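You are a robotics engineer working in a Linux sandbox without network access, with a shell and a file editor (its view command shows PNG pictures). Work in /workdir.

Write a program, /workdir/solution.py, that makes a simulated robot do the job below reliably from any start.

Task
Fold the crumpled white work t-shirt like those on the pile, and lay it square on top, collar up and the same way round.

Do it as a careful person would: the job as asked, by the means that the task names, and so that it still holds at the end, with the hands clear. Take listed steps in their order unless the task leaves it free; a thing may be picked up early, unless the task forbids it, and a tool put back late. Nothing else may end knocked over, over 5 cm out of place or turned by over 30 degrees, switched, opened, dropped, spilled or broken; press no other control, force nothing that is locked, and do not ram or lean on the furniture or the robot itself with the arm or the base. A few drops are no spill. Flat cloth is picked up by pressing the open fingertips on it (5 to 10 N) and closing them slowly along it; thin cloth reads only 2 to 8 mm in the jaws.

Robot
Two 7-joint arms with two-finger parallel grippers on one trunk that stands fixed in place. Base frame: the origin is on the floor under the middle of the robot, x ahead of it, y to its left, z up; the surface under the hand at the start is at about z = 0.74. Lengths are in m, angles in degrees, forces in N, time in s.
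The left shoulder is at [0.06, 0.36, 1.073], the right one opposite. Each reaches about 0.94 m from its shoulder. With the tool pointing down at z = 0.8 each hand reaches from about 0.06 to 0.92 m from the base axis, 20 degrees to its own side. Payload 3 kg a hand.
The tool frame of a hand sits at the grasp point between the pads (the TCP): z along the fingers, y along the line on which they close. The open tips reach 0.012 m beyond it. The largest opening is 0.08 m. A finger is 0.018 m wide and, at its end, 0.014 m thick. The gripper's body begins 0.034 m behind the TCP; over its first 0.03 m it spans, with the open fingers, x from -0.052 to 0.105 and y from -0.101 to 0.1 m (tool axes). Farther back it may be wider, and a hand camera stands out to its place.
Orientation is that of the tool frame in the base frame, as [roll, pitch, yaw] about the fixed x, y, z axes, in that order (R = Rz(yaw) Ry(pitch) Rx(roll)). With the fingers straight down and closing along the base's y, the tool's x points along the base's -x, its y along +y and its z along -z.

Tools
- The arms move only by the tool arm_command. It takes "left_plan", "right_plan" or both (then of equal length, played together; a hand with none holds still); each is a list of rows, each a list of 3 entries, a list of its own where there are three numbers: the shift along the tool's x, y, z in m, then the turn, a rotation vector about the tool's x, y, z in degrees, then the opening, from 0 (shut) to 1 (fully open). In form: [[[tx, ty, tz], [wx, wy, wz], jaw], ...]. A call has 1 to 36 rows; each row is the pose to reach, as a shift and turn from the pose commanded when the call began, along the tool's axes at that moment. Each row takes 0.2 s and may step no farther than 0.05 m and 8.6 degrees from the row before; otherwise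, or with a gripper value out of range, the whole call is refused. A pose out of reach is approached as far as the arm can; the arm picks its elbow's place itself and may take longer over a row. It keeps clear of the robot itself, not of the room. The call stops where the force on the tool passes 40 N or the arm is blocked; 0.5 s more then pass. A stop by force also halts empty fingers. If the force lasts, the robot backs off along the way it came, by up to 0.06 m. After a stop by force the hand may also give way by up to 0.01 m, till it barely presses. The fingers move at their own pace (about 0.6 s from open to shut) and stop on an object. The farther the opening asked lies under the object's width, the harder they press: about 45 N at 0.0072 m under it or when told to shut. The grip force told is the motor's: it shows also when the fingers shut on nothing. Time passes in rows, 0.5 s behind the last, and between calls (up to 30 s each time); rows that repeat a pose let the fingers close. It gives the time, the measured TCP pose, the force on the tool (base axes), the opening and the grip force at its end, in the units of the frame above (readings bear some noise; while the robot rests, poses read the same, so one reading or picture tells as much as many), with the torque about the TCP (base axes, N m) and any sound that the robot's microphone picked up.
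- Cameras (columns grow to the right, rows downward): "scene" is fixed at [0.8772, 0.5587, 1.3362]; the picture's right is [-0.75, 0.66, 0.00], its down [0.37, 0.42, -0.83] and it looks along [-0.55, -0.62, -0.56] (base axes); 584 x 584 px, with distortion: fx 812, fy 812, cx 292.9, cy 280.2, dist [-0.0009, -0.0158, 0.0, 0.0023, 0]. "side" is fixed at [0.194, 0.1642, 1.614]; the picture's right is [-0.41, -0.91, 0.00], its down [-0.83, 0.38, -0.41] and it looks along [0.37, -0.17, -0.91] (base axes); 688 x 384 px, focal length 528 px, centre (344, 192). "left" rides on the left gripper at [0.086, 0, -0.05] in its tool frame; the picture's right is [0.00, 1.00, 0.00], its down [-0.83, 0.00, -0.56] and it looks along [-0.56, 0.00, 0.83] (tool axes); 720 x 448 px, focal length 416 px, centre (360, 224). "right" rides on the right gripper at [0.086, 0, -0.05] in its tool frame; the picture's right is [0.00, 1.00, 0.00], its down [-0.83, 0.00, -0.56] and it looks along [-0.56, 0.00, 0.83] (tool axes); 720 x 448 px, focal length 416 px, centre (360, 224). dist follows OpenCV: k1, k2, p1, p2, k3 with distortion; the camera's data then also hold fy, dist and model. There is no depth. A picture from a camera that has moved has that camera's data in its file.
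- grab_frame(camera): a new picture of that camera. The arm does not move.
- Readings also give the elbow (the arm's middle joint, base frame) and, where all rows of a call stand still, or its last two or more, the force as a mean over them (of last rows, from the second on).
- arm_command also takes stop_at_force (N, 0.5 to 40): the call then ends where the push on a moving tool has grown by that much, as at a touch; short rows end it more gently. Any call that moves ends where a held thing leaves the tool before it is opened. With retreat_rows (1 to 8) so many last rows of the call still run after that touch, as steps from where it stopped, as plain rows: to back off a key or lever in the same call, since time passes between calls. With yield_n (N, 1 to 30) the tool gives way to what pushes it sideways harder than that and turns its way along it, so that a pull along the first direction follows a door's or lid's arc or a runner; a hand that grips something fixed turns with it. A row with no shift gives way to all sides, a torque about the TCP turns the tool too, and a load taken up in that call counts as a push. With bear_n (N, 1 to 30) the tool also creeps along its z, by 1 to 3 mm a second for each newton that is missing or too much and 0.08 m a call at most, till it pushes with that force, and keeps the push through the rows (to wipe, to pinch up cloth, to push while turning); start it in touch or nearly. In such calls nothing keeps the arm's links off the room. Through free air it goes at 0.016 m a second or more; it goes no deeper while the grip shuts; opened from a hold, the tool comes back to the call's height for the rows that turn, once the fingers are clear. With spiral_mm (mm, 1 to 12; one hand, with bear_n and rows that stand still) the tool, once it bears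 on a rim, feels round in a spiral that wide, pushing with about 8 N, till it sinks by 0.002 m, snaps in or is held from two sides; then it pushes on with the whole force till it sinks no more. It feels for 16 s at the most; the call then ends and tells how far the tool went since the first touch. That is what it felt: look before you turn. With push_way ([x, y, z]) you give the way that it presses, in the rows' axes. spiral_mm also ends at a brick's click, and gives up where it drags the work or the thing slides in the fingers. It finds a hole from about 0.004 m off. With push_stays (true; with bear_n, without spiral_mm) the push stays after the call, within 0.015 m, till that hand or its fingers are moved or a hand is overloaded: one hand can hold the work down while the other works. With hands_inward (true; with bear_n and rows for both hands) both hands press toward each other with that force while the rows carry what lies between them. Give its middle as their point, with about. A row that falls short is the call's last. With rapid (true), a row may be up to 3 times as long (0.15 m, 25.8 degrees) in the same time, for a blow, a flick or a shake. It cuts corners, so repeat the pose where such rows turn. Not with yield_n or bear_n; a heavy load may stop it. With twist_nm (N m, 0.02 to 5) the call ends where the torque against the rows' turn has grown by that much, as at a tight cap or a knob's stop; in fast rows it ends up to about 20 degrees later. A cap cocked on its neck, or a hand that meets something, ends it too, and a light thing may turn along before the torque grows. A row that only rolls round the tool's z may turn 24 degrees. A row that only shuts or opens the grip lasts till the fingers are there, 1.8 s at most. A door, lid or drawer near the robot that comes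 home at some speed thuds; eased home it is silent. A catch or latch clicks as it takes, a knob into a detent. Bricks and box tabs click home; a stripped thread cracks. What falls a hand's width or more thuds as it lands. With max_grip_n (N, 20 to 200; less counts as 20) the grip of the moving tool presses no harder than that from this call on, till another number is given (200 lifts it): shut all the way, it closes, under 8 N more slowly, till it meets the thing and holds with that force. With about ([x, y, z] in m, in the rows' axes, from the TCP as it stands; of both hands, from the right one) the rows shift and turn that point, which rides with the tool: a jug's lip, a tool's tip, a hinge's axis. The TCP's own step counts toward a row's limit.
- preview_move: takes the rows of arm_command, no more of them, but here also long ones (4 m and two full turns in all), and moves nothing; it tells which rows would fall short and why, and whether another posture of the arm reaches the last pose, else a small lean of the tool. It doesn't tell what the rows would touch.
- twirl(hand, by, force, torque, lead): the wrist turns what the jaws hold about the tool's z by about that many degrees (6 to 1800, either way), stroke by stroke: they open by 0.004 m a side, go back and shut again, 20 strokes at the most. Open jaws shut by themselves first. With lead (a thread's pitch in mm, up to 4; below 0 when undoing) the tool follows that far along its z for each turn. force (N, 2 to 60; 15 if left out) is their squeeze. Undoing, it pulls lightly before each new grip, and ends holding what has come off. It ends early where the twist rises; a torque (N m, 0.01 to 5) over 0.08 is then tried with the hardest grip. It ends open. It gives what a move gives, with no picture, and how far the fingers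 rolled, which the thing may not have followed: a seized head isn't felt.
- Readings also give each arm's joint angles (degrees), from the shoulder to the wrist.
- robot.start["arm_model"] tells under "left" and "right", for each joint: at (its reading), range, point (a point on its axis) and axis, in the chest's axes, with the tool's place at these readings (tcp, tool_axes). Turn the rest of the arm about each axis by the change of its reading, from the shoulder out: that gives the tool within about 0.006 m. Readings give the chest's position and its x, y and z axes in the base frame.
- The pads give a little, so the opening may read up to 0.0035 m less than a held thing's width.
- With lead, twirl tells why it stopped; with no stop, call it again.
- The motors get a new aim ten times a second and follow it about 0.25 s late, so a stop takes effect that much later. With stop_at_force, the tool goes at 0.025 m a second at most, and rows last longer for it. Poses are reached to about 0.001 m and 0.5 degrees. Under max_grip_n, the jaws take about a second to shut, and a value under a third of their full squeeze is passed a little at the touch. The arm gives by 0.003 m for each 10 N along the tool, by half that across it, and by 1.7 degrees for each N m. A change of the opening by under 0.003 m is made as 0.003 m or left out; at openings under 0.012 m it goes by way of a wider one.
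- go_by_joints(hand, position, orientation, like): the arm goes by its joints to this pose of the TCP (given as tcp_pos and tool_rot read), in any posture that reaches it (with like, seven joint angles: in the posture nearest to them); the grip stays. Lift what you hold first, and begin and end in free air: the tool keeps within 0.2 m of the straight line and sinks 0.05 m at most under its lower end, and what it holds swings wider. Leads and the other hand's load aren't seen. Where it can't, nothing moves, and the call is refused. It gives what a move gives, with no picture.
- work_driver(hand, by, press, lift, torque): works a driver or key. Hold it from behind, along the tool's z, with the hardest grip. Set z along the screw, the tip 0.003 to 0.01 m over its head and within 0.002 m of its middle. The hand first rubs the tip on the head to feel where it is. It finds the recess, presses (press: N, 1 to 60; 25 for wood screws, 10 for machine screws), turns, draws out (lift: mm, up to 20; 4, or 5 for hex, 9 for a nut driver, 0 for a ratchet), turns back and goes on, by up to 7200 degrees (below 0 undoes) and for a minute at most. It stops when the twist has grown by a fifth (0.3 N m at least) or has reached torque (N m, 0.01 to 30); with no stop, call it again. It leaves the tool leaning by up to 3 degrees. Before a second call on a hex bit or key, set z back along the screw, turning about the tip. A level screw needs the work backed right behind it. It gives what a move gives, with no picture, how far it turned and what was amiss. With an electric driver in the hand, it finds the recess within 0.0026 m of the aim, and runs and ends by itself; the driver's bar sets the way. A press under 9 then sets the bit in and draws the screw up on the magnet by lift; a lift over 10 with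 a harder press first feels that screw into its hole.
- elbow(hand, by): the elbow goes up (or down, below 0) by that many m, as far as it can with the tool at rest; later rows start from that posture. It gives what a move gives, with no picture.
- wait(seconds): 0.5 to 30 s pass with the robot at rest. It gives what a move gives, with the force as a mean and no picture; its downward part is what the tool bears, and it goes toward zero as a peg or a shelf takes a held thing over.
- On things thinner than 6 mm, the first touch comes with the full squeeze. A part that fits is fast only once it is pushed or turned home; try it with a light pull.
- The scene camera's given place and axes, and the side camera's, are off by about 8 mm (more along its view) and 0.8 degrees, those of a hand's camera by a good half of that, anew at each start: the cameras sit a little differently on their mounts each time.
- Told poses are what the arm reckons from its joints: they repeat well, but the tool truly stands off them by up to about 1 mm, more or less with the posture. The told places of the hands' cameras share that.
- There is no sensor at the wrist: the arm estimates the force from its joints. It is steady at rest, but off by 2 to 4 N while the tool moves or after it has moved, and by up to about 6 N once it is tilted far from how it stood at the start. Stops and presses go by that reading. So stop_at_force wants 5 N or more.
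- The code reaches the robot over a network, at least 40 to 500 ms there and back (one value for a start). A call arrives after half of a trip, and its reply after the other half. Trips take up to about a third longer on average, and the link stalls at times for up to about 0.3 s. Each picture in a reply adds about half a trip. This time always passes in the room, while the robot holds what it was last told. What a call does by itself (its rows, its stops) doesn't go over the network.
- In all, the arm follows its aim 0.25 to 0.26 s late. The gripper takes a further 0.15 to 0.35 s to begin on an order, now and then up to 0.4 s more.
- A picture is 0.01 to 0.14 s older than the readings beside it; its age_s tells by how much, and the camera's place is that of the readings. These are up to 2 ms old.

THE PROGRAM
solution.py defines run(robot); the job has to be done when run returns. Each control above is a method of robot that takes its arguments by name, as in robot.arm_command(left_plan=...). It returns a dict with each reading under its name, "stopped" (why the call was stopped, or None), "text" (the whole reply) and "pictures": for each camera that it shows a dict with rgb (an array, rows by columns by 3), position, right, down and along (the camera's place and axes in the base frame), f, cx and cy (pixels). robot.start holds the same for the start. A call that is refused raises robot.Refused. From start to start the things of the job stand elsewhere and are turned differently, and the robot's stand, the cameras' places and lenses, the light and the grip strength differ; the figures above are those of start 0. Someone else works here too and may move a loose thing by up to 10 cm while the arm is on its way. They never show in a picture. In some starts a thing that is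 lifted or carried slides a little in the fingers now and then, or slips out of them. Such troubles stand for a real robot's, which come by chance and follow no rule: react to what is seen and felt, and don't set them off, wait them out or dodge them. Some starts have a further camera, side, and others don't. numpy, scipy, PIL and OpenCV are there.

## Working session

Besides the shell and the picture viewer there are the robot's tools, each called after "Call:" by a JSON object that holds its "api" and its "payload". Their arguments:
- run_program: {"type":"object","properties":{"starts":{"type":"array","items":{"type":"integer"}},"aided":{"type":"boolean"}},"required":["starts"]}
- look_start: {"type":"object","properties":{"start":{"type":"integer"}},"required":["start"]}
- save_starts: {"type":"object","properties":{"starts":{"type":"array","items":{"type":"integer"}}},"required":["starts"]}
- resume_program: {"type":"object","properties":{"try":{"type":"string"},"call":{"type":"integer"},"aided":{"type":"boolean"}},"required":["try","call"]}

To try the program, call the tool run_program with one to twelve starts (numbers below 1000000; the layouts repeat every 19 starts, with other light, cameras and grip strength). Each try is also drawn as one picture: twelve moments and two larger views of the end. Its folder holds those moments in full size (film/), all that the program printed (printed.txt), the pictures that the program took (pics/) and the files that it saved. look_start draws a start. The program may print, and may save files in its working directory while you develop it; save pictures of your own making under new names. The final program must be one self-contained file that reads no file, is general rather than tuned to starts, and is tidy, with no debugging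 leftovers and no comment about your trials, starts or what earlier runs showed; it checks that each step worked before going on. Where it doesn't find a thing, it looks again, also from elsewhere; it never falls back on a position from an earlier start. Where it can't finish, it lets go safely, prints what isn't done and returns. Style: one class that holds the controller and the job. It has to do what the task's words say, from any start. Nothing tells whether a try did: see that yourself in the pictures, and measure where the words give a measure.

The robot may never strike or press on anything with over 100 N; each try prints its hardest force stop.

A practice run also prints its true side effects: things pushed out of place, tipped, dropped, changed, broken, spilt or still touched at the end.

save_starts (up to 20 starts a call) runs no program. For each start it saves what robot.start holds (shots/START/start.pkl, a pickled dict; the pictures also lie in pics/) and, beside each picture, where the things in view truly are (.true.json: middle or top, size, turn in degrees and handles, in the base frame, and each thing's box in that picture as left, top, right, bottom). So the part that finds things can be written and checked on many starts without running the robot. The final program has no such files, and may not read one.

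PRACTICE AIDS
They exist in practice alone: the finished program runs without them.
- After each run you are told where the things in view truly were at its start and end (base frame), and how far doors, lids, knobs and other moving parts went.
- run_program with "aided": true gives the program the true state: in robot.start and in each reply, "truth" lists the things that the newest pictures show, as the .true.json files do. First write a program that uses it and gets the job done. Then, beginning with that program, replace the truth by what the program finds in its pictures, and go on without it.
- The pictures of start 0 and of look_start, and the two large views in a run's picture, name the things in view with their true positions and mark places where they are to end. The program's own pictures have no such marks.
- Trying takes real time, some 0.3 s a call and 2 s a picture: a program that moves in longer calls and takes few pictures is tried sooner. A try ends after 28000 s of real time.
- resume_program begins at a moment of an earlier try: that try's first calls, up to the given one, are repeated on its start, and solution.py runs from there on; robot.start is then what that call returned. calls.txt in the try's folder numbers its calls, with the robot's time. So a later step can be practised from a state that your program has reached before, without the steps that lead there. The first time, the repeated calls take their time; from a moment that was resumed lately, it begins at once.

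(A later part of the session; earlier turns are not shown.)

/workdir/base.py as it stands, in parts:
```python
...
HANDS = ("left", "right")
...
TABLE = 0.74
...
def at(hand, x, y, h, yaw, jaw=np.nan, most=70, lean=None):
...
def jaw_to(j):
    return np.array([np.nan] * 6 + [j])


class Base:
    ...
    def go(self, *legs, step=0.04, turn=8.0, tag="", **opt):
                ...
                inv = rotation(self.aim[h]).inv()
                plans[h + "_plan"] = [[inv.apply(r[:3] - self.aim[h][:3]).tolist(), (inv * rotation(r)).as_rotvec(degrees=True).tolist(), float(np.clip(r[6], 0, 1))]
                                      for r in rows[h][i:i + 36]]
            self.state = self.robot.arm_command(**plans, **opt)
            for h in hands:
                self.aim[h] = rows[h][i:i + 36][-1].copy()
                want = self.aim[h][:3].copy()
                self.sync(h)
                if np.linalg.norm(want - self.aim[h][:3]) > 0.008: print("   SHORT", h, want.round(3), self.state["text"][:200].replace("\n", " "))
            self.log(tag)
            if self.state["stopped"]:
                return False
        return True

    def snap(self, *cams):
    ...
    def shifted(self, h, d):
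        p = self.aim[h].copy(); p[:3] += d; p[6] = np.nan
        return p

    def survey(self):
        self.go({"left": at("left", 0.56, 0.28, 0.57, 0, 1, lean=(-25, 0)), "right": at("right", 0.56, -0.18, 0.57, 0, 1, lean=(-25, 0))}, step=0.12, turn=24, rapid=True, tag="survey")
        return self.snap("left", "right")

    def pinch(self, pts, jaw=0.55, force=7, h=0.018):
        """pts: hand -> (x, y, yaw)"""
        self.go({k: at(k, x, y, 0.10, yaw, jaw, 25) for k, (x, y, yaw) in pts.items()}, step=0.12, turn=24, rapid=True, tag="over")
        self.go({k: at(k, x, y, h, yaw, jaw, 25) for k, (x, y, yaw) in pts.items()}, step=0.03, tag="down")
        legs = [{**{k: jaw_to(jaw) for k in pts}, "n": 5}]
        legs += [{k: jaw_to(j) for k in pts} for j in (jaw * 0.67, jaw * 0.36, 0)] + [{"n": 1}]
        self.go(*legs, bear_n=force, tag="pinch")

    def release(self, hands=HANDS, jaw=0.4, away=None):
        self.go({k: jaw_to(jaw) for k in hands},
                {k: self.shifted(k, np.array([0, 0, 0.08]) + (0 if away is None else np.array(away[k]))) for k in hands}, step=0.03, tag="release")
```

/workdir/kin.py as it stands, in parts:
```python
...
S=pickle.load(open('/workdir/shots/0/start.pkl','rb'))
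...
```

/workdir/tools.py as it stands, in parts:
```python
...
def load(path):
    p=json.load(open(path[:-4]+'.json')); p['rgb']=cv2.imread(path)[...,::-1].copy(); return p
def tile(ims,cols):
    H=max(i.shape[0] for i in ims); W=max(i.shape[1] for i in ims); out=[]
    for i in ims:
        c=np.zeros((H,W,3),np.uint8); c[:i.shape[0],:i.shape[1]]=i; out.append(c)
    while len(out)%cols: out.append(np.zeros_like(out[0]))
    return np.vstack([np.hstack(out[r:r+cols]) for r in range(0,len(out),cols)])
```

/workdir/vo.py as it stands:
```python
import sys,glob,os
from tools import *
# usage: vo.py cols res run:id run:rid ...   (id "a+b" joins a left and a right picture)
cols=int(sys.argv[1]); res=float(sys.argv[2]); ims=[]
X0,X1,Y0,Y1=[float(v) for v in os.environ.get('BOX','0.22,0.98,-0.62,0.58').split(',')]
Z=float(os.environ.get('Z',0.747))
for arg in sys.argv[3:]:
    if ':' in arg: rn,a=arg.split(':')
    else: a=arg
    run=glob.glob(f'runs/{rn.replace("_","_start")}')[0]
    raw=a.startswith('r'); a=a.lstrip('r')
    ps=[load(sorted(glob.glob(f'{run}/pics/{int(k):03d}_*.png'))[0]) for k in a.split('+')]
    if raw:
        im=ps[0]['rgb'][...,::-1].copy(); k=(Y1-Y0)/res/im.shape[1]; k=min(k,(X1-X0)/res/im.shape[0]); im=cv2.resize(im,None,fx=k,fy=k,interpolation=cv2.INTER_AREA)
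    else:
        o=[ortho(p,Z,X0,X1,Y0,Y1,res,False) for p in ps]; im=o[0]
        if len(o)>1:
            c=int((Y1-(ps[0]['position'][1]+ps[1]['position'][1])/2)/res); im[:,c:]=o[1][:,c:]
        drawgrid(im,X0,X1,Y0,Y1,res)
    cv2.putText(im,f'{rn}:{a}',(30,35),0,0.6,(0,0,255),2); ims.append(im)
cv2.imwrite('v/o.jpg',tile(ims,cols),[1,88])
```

View /workdir/v/o.jpg

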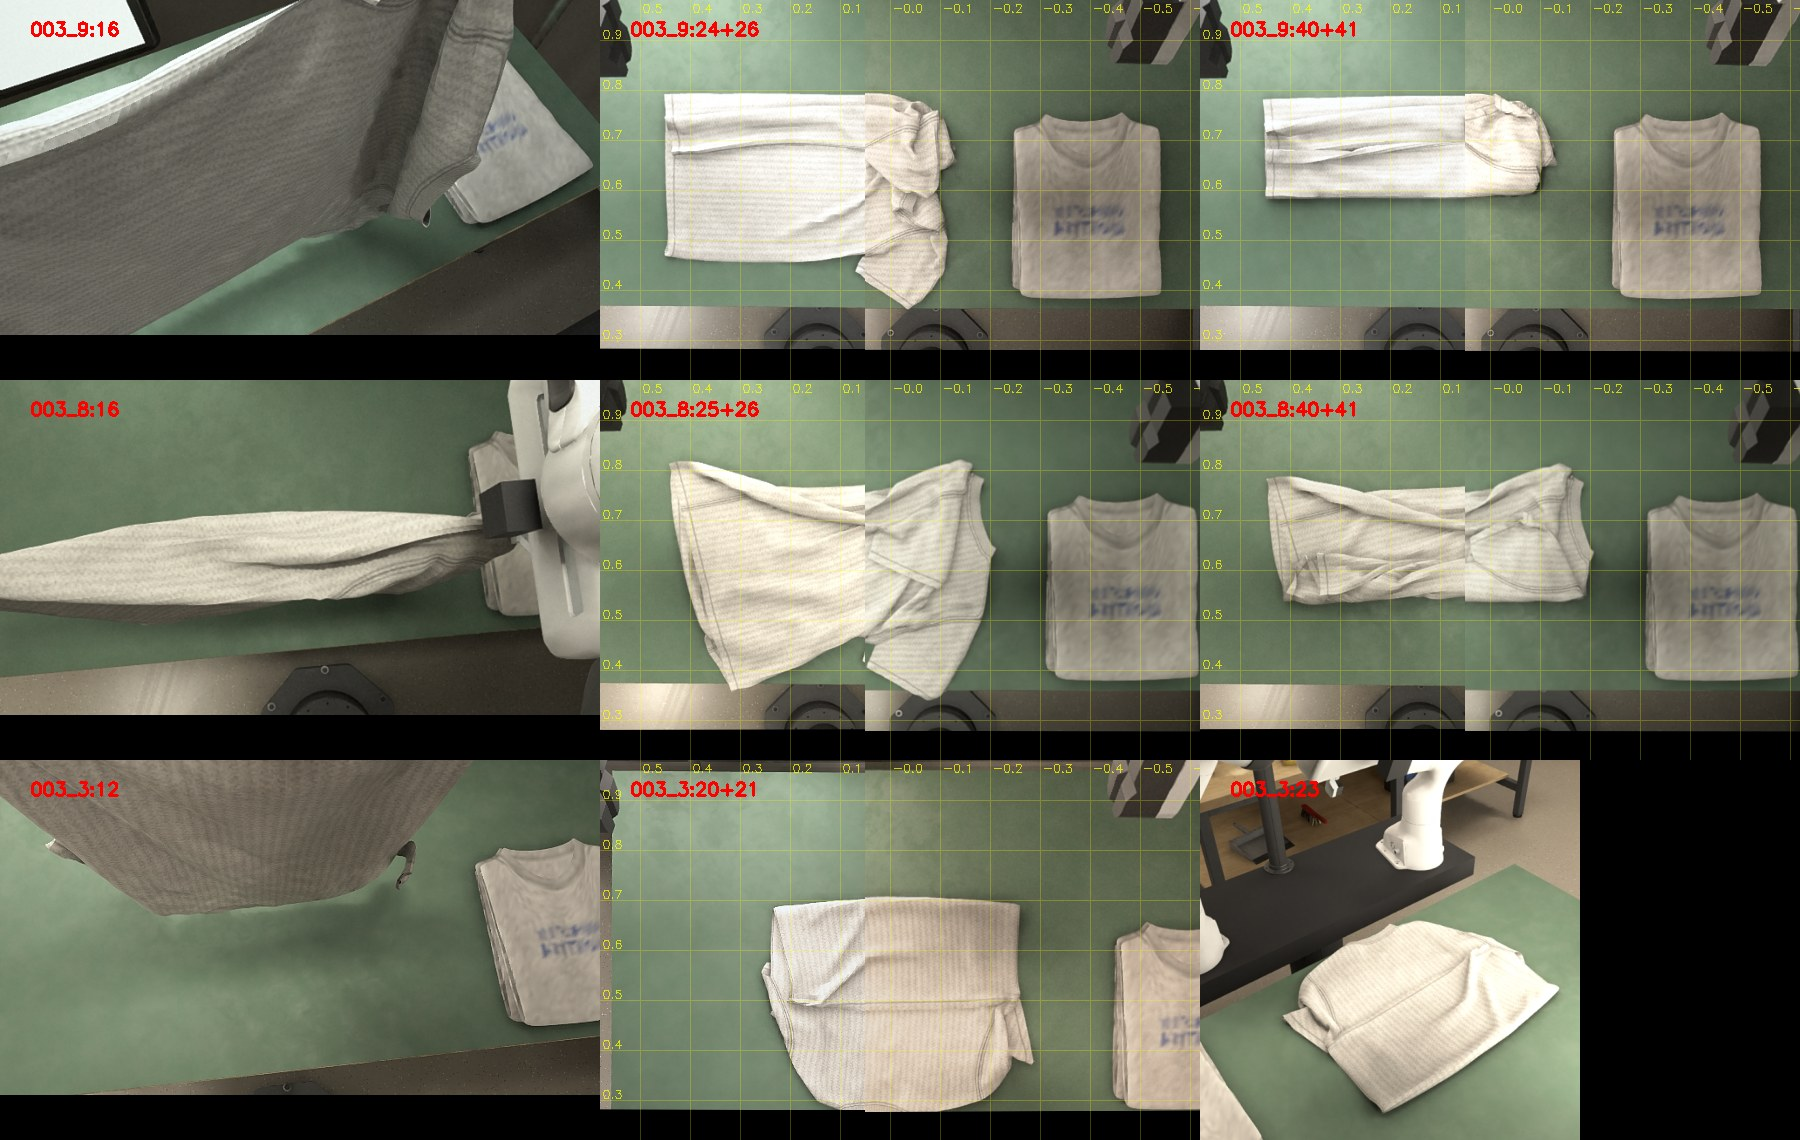

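```bash
cd /workdir; BOX=0.25,0.85,-0.3,0.5 python3 vo.py 2 0.001 003_9:26 003_8:26 003_3:21 003_9:r27
```

```text
(no output)
```

View /workdir/v/o.jpg

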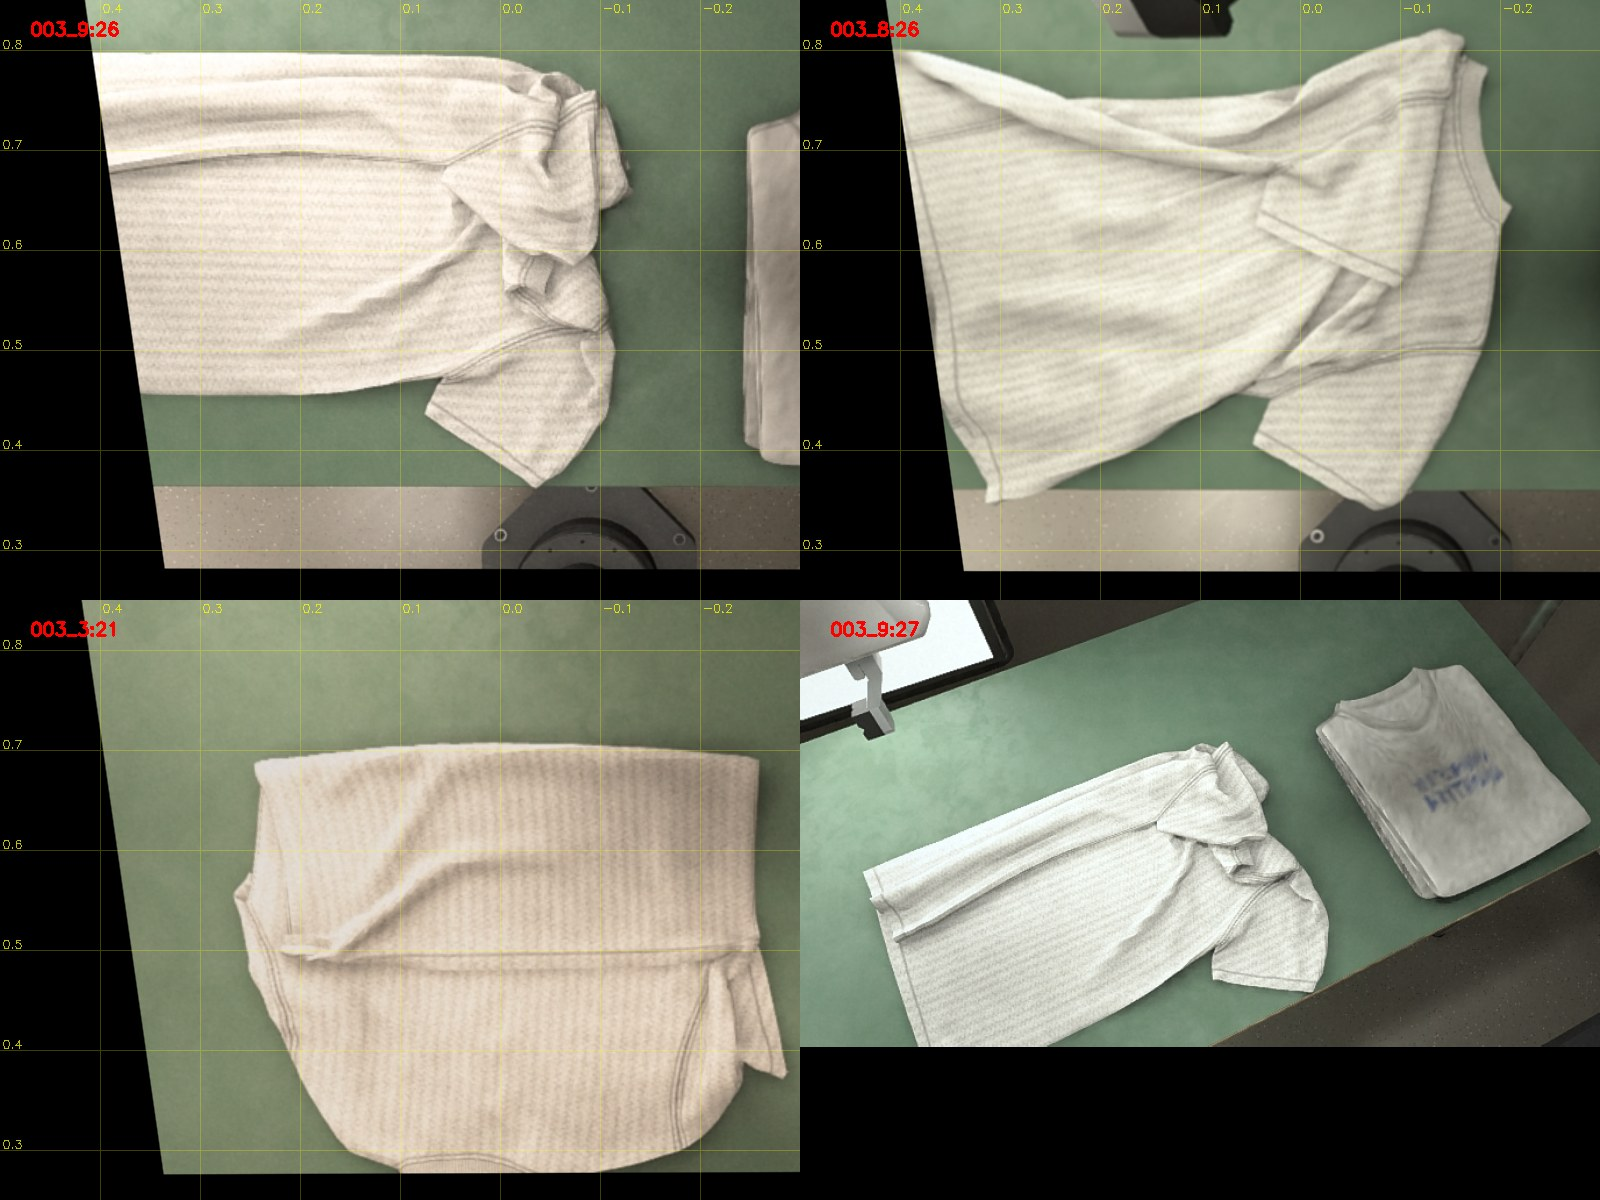

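```bash
cd /workdir; python3 - <<'E'
from tools import *
ims=[]
for i in range(19):
    s=pickle.load(open(f'shots/{i}/start.pkl','rb'))
    for c in ('left','right'):
        p=s['pictures'][c]
        rgb=cv2.GaussianBlur(p['rgb'].astype(np.float32),(0,0),1.0)
        g=(rgb[...,1]-0.75*rgb[...,0]-0.25*rgb[...,2])/(rgb.sum(-1)/3+8)
        sub=g[:340]
        h,e=np.histogram(sub,np.linspace(-0.15,0.5,66))
        v=rgb.mean(-1)[:340]
        lo=np.median(sub[(sub<0.09)&(v>120)]) ; hi=np.median(sub[sub>0.12])
        if c=='left': print(i,p['rgb'].shape,p['f'],p.get('dist'),end=' ')
        print(f'| cloth {lo:.3f} table {hi:.3f} p2 {np.percentile(sub[sub>0.09],2):.3f}',end=' ')
        if c=='left' and i<16: ims.append(cv2.resize(cv2.applyColorMap(np.clip((g+0.1)/0.5*255,0,255).astype(np.uint8),cv2.COLORMAP_JET),None,fx=.55,fy=.55))
    print()
cv2.imwrite('v/o.jpg',tile(ims,4))
E
```

```text
0 (448, 720, 3) 416.3 None | cloth -0.008 table 0.160 p2 0.126 | cloth -0.010 table 0.166 p2 0.116 
1 (448, 720, 3) 416.3 None | cloth -0.056 table 0.127 p2 0.092 | cloth -0.032 table 0.141 p2 0.116 
2 (448, 720, 3) 416.3 None | cloth -0.026 table 0.142 p2 0.094 | cloth -0.011 table 0.160 p2 0.100 
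3 (448, 720, 3) 416.3 None | cloth -0.018 table 0.143 p2 0.104 | cloth -0.048 table 0.133 p2 0.095 
4 (448, 720, 3) 416.3 None | cloth -0.023 table 0.150 p2 0.114 | cloth -0.021 table 0.161 p2 0.104 
5 (448, 720, 3) 416.3 None | cloth -0.014 table 0.149 p2 0.109 | cloth 0.018 table 0.188 p2 0.128 
6 (448, 720, 3) 416.3 None | cloth 0.006 table 0.167 p2 0.128 | cloth 0.022 table 0.199 p2 0.141 
7 (448, 720, 3) 416.3 None | cloth -0.012 table 0.159 p2 0.114 | cloth 0.019 table 0.200 p2 0.139 
8 (448, 720, 3) 416.3 None | cloth -0.011 table 0.161 p2 0.132 | cloth 0.000 table 0.173 p2 0.130 
9 (448, 720, 3) 416.3 None | cloth -0.007 table 0.165 p2 0.117 | cloth -0.025 table 0.150 p2 0.114 
10 (448, 720, 3) 416.3 None | cloth 0.016 table 0.184 p2 0.138 | cloth 0.015 table 0.188 p2 0.125 
11 (448, 720, 3) 416.3 None | cloth 0.009 table 0.181 p2 0.154 | cloth 0.014 table 0.192 p2 0.148 
12 (448, 720, 3) 416.3 None | cloth -0.024 table 0.146 p2 0.114 | cloth -0.018 table 0.156 p2 0.110 
13 (448, 720, 3) 416.3 None | cloth 0.007 table 0.175 p2 0.140 | cloth 0.008 table 0.181 p2 0.132 
14 (448, 720, 3) 416.3 None | cloth -0.023 table 0.143 p2 0.101 | cloth -0.001 table 0.172 p2 0.116 
15 (448, 720, 3) 416.3 None | cloth -0.006 table 0.148 p2 0.110 | cloth -0.010 table 0.161 p2 0.106 
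16 (448, 720, 3) 416.3 None | cloth -0.016 table 0.159 p2 0.127 | cloth 0.005 table 0.182 p2 0.135 
17 (448, 720, 3) 416.3 None | cloth -0.018 table 0.154 p2 0.125 | cloth -0.026 table 0.149 p2 0.104 
18 (448, 720, 3) 416.3 None | cloth -0.026 table 0.145 p2 0.099 | cloth -0.026 table 0.152 p2 0.094 
```

View /workdir/v/o.jpg

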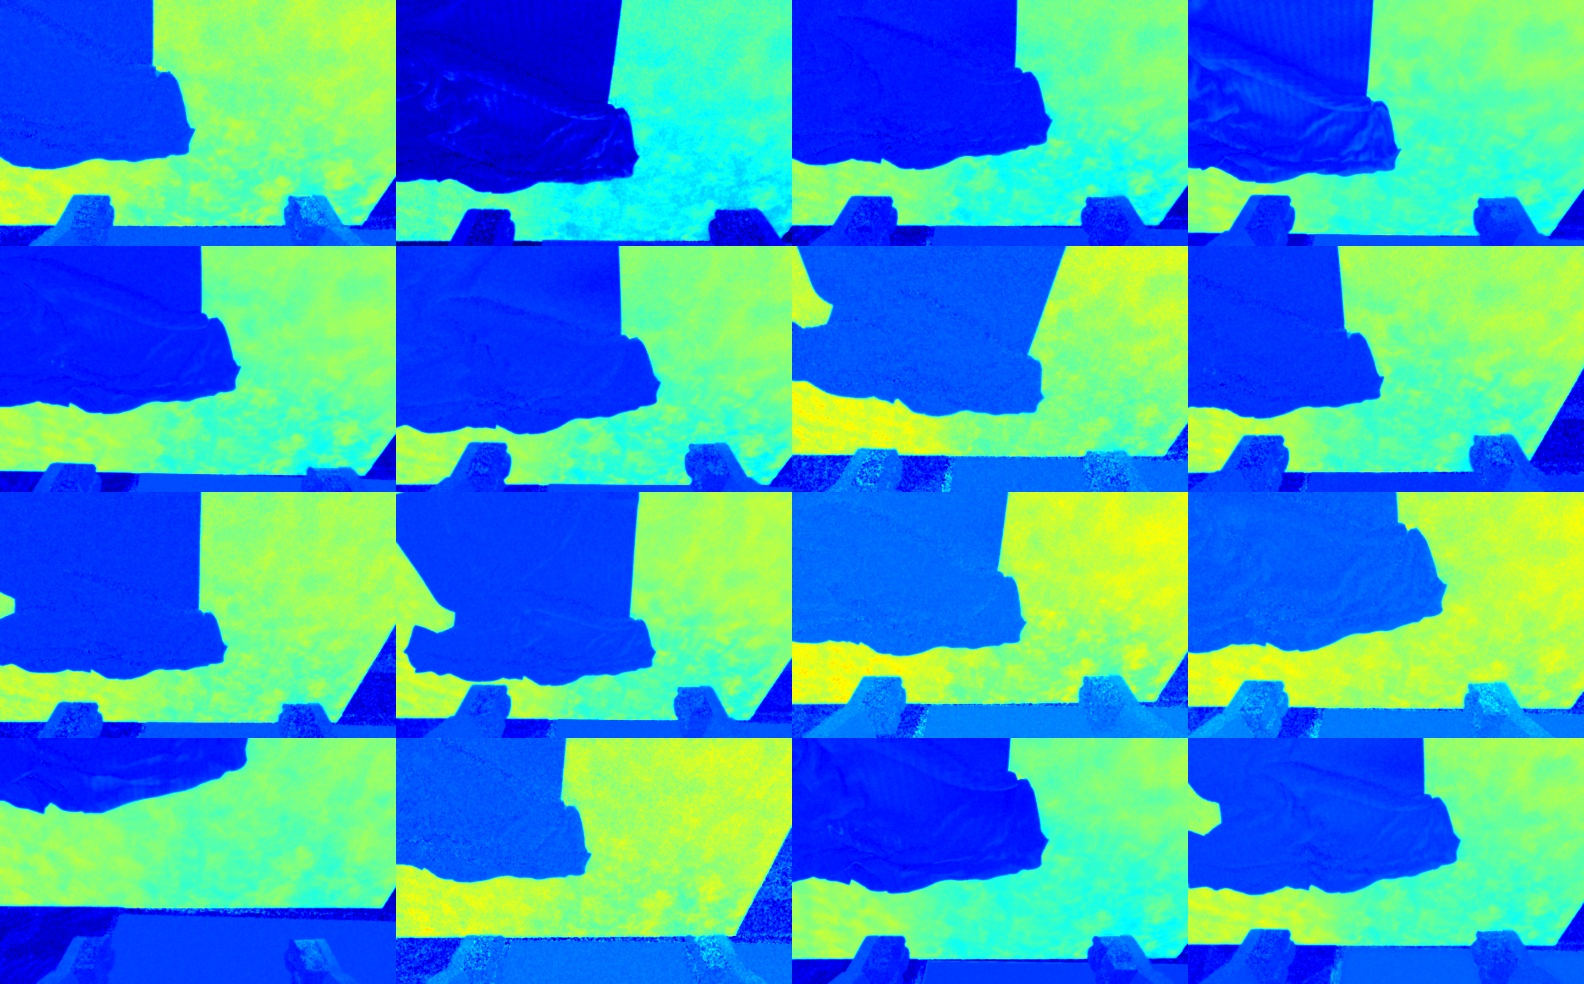

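```bash
cd /workdir; cat > vis.py <<'E'

CELL = 0.002
GRID_X = np.arange(0.1, 1.2, CELL)
GRID_Y = np.arange(-1.0, 1.0, CELL)


def to_pixels(pic, points):
    d = points - pic["position"]
    z = np.maximum(d @ pic["along"], 1e-3)
    return pic["cx"] + pic["f"] * (d @ pic["right"]) / z, pic["cy"] + pic["f"] * (d @ pic["down"]) / z


def greenness(pic):
    rgb = cv2.GaussianBlur(pic["rgb"].astype(np.float32), (0, 0), 1.0)
    g = (rgb[..., 1] - 0.75 * rgb[..., 0] - 0.25 * rgb[..., 2]) / (rgb.mean(-1) + 8)
    cut = 0.075
    for _ in range(4):
        part = g[:330:4, ::4]
        lo, hi = part[part < cut], part[part >= cut]
        if min(lo.size, hi.size) > 300:
            cut = np.clip((np.median(lo) + np.median(hi)) / 2, 0.03, 0.12)
    return g - cut


def table_map(pics, h=0.005):
    X, Y = np.meshgrid(GRID_X, GRID_Y, indexing="ij")
    P = np.stack([X, Y, np.full_like(X, TABLE + h)], -1)
    green = np.zeros(X.shape, bool); seen = green.copy()
    for pic in pics:
        u, v = (a.astype(np.float32) for a in to_pixels(pic, P))
        H, W = pic["rgb"].shape[:2]
        ok = (u > 2) & (u < W - 3) & (v > 2) & (v < H - 3) & ((v < 328) | ((u > 275) & (u < 470)))
        green |= ok & (cv2.remap(greenness(pic), u, v, cv2.INTER_LINEAR) > 0)
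        seen |= ok
    return green, seen


def blobs(pics, h=0.005):
    green, seen = table_map(pics, h)
    green = cv2.morphologyEx(green.astype(np.uint8), cv2.MORPH_OPEN, np.ones((3, 3), np.uint8)) > 0
    rows = np.flatnonzero(green.sum(1) > 40); cols = np.flatnonzero(green.sum(0) > 40)
    box = np.zeros_like(green); box[rows[0] + 2:rows[-1] - 2, cols[0] + 2:cols[-1] - 2] = True
    m = cv2.morphologyEx((box & seen & ~green).astype(np.uint8), cv2.MORPH_OPEN, np.ones((3, 3), np.uint8))
    n, lab, st, cen = cv2.connectedComponentsWithStats(m, connectivity=4)
    out = []
    for k in range(1, n):
        if st[k, 4] * CELL ** 2 > 0.02:
            i, j = np.nonzero(lab == k)
            out.append(np.c_[GRID_X[i], GRID_Y[j]])
    return sorted(out, key=lambda p: -p[:, 1].mean()), (GRID_X[rows[0]], GRID_X[rows[-1]], GRID_Y[cols[0]], GRID_Y[cols[-1]])
E
python3 - <<'E'
s=open('/workdir/base.py').read()
s=s.replace('''        self.go({"left": at("left", 0.56, 0.28, 0.57, 0, 1, lean=(-25, 0)), "right": at("right", 0.56, -0.18, 0.57, 0, 1, lean=(-25, 0))}, step=0.12, turn=24, rapid=True, tag="survey")
        return self.snap("left", "right")''','''        self.go({"left": at("left", 0.50, yl, 0.66, 0, 1, lean=(-16, 0)), "right": at("right", 0.50, yr, 0.66, 0, 1, lean=(-16, 0))}, step=0.12, turn=24, rapid=True, tag="survey")
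        return self.snap("left", "right")''').replace("def survey(self):","def survey(self, yl=0.33, yr=-0.12):")
s=s.replace('''self.state["text"][:200].replace("\\n", " "))''','''self.aim[h].round(3))''')
open('/workdir/base.py','w').write(s)
E
cat > exp.py <<'E'

REF = np.array([[0.347, 0.364], [0.322, -0.059], [0.681, -0.191], [0.73, 0.374]])
def frame(b):
    t = [t for t in b.robot.start["truth"] if "work" in t["name"]][0]
    c = np.array(t["own_corners"])[:, :2]
    A = REF - REF.mean(0); B = c - c.mean(0)
    a = np.arctan2((A[:, 0] * B[:, 1] - A[:, 1] * B[:, 0]).sum(), (A * B).sum())
    R = np.array([[np.cos(a), -np.sin(a)], [np.sin(a), np.cos(a)]])
    return lambda x, y, yaw: (*(R @ (np.array([x, y]) - REF.mean(0)) + c.mean(0)), yaw + np.degrees(a))

def up(b, dz, hands=HANDS):
    return {k: b.shifted(k, [0, 0, dz]) for k in hands}

def look(b):
    p = b.survey()
    bl, table = blobs(p.values())
    return bl[0]

def xs(P, y):
    s = P[np.abs(P[:, 1] - y) < 0.004, 0]
    return s.min(), s.max()

def spread_out(b, pile, sy, sx, hem):
    T = frame(b)
    xe = pile[0] - 0.21
    X1 = min(xe + 0.52, 0.81)
    yl = min(0.545, pile[1] + 1.17 - 0.07)
    if hem == "corner":
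        b.pinch({"left": T(0.345, -0.046, 0), "right": T(sx, sy, 180)})
        ly, w = -90, 0.095
    else:
        b.pinch({"left": T(0.332, 0.018, -90), "right": T(sx, sy, 180)})
        ly, w = -180, 0.02
    span = 0.53
    def both(x, h, s, dh=None):
        return {"left": at("left", x, yl, h + (w if dh is None else dh), ly), "right": at("right", x, yl - s, h, 90)}
    top = 0.55
    b.go(up(b, 0.1), both(0.5, top, span), tag="lift")
    b.go(both(0.5, top, 0.63), step=0.02, tag="spread", stop_at_force=5)
    span = b.aim["left"][1] - b.aim["right"][1] - 0.012
    print("span", span)
    b.go(both(0.5, top, span), both(0.45, top, span), both(0.55, top, span), both(0.55, top, span), both(0.42, top, span), both(0.42, top, span), both(0.45, top, span), step=0.14, turn=20, rapid=True, tag="shake")
    b.snap("side")
    b.go(both(X1 - 0.54, top, span), tag="back")
    if hem == "corner":
        end = both(X1 + 0.005, 0.022, span); end["left"] = at("left", X1 - 0.085, yl, 0.022, ly)
        b.go(both(X1 - 0.07, 0.10, span), both(X1, 0.03, span, 0.07), end, step=0.035, tag="lay")
    else:
        b.go(both(X1 - 0.01, 0.06, span), both(X1 + 0.005, 0.022, span, 0), step=0.035, tag="lay")
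    b.release()

def near_fold(b, pile):
    xe = pile[0] - 0.21
    P = look(b)
    c = np.array(b.truth["own_corners"]); neck = b.truth["neck"]
    hem = min(c[:2], key=lambda p: p[0]); slv = min(c[2:], key=lambda p: p[0])
    for y in np.arange(neck[1] + 0.05, hem[1], 0.1): print("   y %.3f" % y, np.round(xs(P, y), 3))
    hy = hem[1] - 0.025
    Xs = xs(P, neck[1] + 0.10)[1] - 0.286; Xh = xs(P, hy)[1] - 0.276
    hx = xs(P, hy)[0] + 0.008
    sx = max(slv[0] + 0.012, xe + 0.015)
    sy = P[np.abs(P[:, 0] - sx) < 0.004, 1].min() + 0.025
    print("fold", Xs, Xh, hx, sx, sy)
    b.pinch({"left": (hx, hy, -90), "right": (sx, sy, 115)})
    rl = Xh - hx; rr = Xs - sx
    legs = [{"left": at("left", Xh - rl * np.cos(a), hy, 0.022 + 0.7 * rl * np.sin(a), -90),
             "right": at("right", Xs - rr * np.cos(a), sy, 0.026 + 0.7 * rr * np.sin(a), 115 - 50 * a / np.pi)} for a in np.linspace(0, np.pi, 7)[1:]]
    b.go(*legs, step=0.035, tag="fold")
    b.release()

def cross_fold(b):
    P = look(b)
    y0, y1 = P[:, 1].min(), P[:, 1].max()
    for y in np.arange(y0 + 0.05, y1, 0.1): print("   y %.3f" % y, np.round(xs(P, y), 3))
    xn, xf = xs(P, y0 + 0.08)
    xn += 0.028; xf -= 0.028
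    yn, yf = (P[np.abs(P[:, 0] - x) < 0.004, 1].min() + 0.008 for x in (xn, xf))
    print("cross", y0, y1, xn, xf, yn, yf)
    if not b.pinch({"left": (xf, yf, -180), "right": (xn, yn, 0)}, h=0.022): return False
    def both(dy, h):
        return {"left": at("left", xf, yf + dy, h, -180), "right": at("right", xn, yn + dy, h, 0)}
    # the top panel is 0.335 long from the grips
    b.go(both(0.0, 0.06), both(0.0, 0.20), step=0.03, tag="raise")
    b.snap("side")
    b.go(both(0.07, 0.29), both(0.20, 0.29), both(0.43, 0.06), both(0.45, 0.03), step=0.035, tag="over")
    b.release()
    return True

def transfer(b, pile):
    P = look(b)
    y0, y1 = P[:, 1].min(), P[:, 1].max()
    for y in np.arange(y0 + 0.03, y1, 0.06): print("   y %.3f" % y, np.round(xs(P, y), 3))
    print("packet", y0, y1, y1 - y0)
    xm = np.mean(xs(P, y0 + 0.04))
    ym = P[np.abs(P[:, 0] - xm) < 0.004, 1].min()
    b.pinch({"right": (xm, ym + 0.010, 0)}, jaw=0.7, h=0.025)
    b.snap("right")
    far, near = pile[0] + 0.186, pile[0] - 0.186
    b.go({"right": at("right", xm, ym + 0.03, 0.10, 0)}, {"right": at("right", xm, ym + 0.18, 0.46, 0)}, step=0.035, tag="lift")
    b.snap("side", "scene", "left")
    b.go({"right": at("right", far + 0.06, pile[1], 0.46, -90)}, {"n": 3}, step=0.035, tag="carry")
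    b.snap("side", "scene", "left")
    b.go({"right": at("right", far + 0.04, pile[1], 0.42, -90)}, {"right": at("right", near + 0.04, pile[1], 0.10, -90)}, {"right": at("right", near + 0.015, pile[1], 0.066, -90)}, step=0.03, tag="lay")
    b.release(("right",), 0.6)
    b.survey(0.05, pile[1]); b.snap("side", "scene")

VARIANTS = {0.5774: (-0.015, 0.712, "corner"), 0.5956: (-0.03, 0.714, "corner"), 0.5449: (-0.045, 0.716, "corner"), 0.5087: (-0.02, 0.712, "line"),
            0.4928: (-0.035, 0.715, "line"), 0.4613: (-0.02, 0.70, "corner"), 0.437: (-0.005, 0.708, "corner"), 0.5036: (-0.022, 0.713, "corner")}

def run(robot):
    b = Base(robot)
    b.survey(0.25, -0.3)
    pile = max([t for t in robot.grab_frame(camera="right")["truth"] if "folded" in t["name"]], key=lambda t: t["centre"][2])["centre"]
    spread_out(b, pile, *VARIANTS[robot.start["left_tcp_pos"][0]])
    near_fold(b, pile)
    if cross_fold(b):
        transfer(b, pile)
E
python3 - <<'E'
s=open('/workdir/base.py').read()
s=s.replace('''        self.go({k: at(k, x, y, h, yaw, jaw, 25) for k, (x, y, yaw) in pts.items()}, step=0.03, tag="down")
''','''        self.go({k: at(k, x, y, h, yaw, jaw, 25) for k, (x, y, yaw) in pts.items()}, step=0.03, tag="down")
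        if any(self.aim[k][2] > TABLE + h + 0.02 for k in pts): return False
''').replace('''        self.go(*legs, bear_n=force, tag="pinch")
''','''        self.go(*legs, bear_n=force, tag="pinch")
        if any(self.state[k + "_grasp_force"] < 15 for k in pts):
            self.go({k: jaw_to(0) for k in pts}, tag="shut")
        return True
''')
open('/workdir/base.py','w').write(s)
E
cat base.py vis.py exp.py > solution.py; python3 - <<'E'
import sys; sys.path.insert(0,'/workdir')
import solution as S, tools, numpy as np
for run,a,b in (('003_start9',24,26),('003_start8',40,41)):
    ps=[tools.load(f'/workdir/runs/{run}/pics/{a:03d}_left.png'),tools.load(f'/workdir/runs/{run}/pics/{b:03d}_right.png')]
    bl,t=S.blobs(ps); print(t,[(p.min(0),p.max(0)) for p in bl])
import mock,kin
class M(mock.Mock):
    def grab_frame(s,camera):
        return dict(s.start,truth=[dict(s.start['truth'][0],own_corners=[[0.42,0.57,0.74],[0.7,0.57,.74],[0.6,0.05,.74],[0.31,0.05,0.74]],neck=[0.66,-0.07,0.74])]+s.start['truth'][1:])
shapes=[(0.42,0.81,-0.08,0.57),(0.52,0.81,-0.08,0.57),(0.52,0.81,0.02,0.39)]
def look(b):
    b.survey(); x0,x1,y0,y1=shapes.pop(0); X,Y=np.meshgrid(np.arange(x0 if len(shapes)<2 else 0.3,x1,.002),np.arange(y0,y1,.002)); P=np.c_[X.ravel(),Y.ravel()]
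    return P[(P[:,0]>x0)|((P[:,1]<0.15)&(P[:,1]>0.02))]
S.look=look
for n in (9,3):
    shapes[:]=[(0.42,0.81,-0.08,0.57),(0.52,0.81,-0.08,0.57),(0.52,0.81,0.02,0.39)]
    import io,contextlib
    f=io.StringIO()
    with contextlib.redirect_stdout(f): S.run(M(n))
    print('\n'.join(l[:120] for l in f.getvalue().split('\n') if '!!' in l or 'lay' in l))
E
```

```text
(np.float64(0.3640000000000002), np.float64(1.0000000000000009), np.float64(-0.6259999999999997), np.float64(0.7440000000000015)) [(array([ 0.368, -0.132]), array([0.796, 0.452])), (array([ 0.382, -0.544]), array([ 0.756, -0.244]))]
(np.float64(0.3600000000000002), np.float64(0.9980000000000008), np.float64(-0.6979999999999997), np.float64(0.6960000000000015)) [(array([ 0.532, -0.206]), array([0.814, 0.446])), (array([ 0.378, -0.618]), array([ 0.756, -0.31 ]))]
   !! short right 2 [0.849 0.027 0.758] 0.01 [  26.   89.    0.   27.   -0.   39. -162.]
   !! short right 3 [0.849 0.027 0.758] 0.01 [  26.   89.   -0.   27.    0.   39. -162.]
   !! short right 7 [0.849 0.027 0.758] 0.01 [  26.   89.   -0.   27.    0.   39. -162.]
   !! short right 8 [0.849 0.027 0.758] 0.01 [  26.   89.   -0.   27.    0.   39. -162.]
   !! short right 0 [0.849 0.027 0.758] 0.01 [  26.   89.   -0.   27.    0.   39. -162.]
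   !! short right 3 [0.831 0.026 0.88 ] 0.007 [  29.   91.  -51.    6.   52.   62. -159.]
   !! short right 7 [0.762 0.024 0.966] 0.047 [  33.   84.  -88.    6.   87.   82. -137.]
   !! short right 11 [0.692 0.021 1.052] 0.068 [  35.   74.  -93.    6.   90.  100. -115.]
   !! short right 15 [0.622 0.019 1.139] 0.073 [ 38.  65. -94.   6.  90. 115. -93.]
   !! short right 19 [0.552 0.017 1.225] 0.064 [ 42.  56. -95.   6.  90. 127. -70.]
   !! short right 22 [0.5   0.015 1.29 ] 0.049 [ 45.  50. -96.   6.  90. 136. -53.]
   !! short right 3 [ 0.5   -0.065  1.29 ] 0.079 [ 39.  48. -96.   6.  90. 141. -60.]
   !! short right 4 [ 0.5   -0.085  1.29 ] 0.085 [ 37.  47. -97.   6.  90. 142. -62.]
   !! short right 3 [ 0.55  -0.073  1.29 ] 0.055 [ 35.  50. -96.   6.  90. 137. -63.]
   !! short right 6 [ 0.45  -0.073  1.29 ] 0.106 [ 42.  45. -97.   6.  90. 146. -58.]
   !! short right 3 [ 0.306 -0.073  1.29 ] 0.167 [  56.   39. -100.    6.   90.  157.  -46.]
   !! short right 4 [ 0.27  -0.073  1.29 ] 0.179 [  60.   37. -101.    6.   90.  159.  -42.]
   !! short right 3 [ 0.369 -0.073  1.195] 0.2 [ 48.  50. -97.   6.  90. 150. -51.]
   !! short right 7 [ 0.468 -0.073  1.101] 0.191 [ 39.  63. -95.   6.  90. 138. -58.]
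   !! short right 11 [ 0.567 -0.073  1.006] 0.155 [ 33.  75. -93.   6.  90. 123. -63.]
   !! short right 15 [ 0.666 -0.073  0.911] 0.1 [ 29.  85. -91.   6.  90. 107. -67.]
   !! short right 19 [ 0.758 -0.073  0.822] 0.038 [ 26.  93. -90.   6.  90.  89. -70.]
   !! short right 23 [ 0.811 -0.073  0.768] 0.008 [ 25.  99. -89.   6.  91.  74. -72.]
   !! short right 26 [ 0.815 -0.073  0.762] 0.008 [ 24.  99. -77.   6.  78.  71. -72.]
[24.8 real 2] lay  | l [0.725, 0.545, 0.762] F=[0.0, 0.0, 0.0] w=0.004 g=0.1 | r [0.815, -0.073, 0.762] F=[0.0, 0.0, 0.0
   !! short right 3 [ 0.815 -0.073  0.842] 0.015 [ 24.  93. -87.   6.  87.  79. -72.]
   !! short right 3 [ 0.605 -0.104  1.214] 0.05 [ 28.  57. -89.   6.  90. 135.  -7.]
   !! short right 22 [0.55  0.378 0.77 ] 0.012 [ 56.  99.  -0.  30.  -0. -18.  57.]
[78.0 real 6] lay  | l [0.5, 0.33, 1.4] F=[0.0, 0.0, 0.0] w=0.08 g=0.1 | r [0.398, -0.394, 0.806] F=[0.0, 0.0, 0.0] w=0.
   !! short left 4 [0.5  0.05 1.4 ] 0.018 [ 21.  29.  23.  27.   0. 137.  43.]
[24.4 real 2] lay  | l [0.784, 0.506, 0.762] F=[0.0, 0.0, 0.0] w=0.004 g=0.0 | r [0.784, -0.112, 0.762] F=[0.0, 0.0, 0.0
   !! short right 22 [0.55  0.378 0.77 ] 0.012 [ 56.  99.  -0.  30.  -0. -18.  57.]
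[80.0 real 7] lay  | l [0.5, 0.33, 1.4] F=[0.0, 0.0, 0.0] w=0.08 g=0.0 | r [0.298, -0.594, 0.806] F=[0.0, 0.0, 0.0] w=0.
   !! short left 4 [0.5  0.05 1.4 ] 0.018 [ 22.  29.  23.  27.   0. 137.  43.]
```

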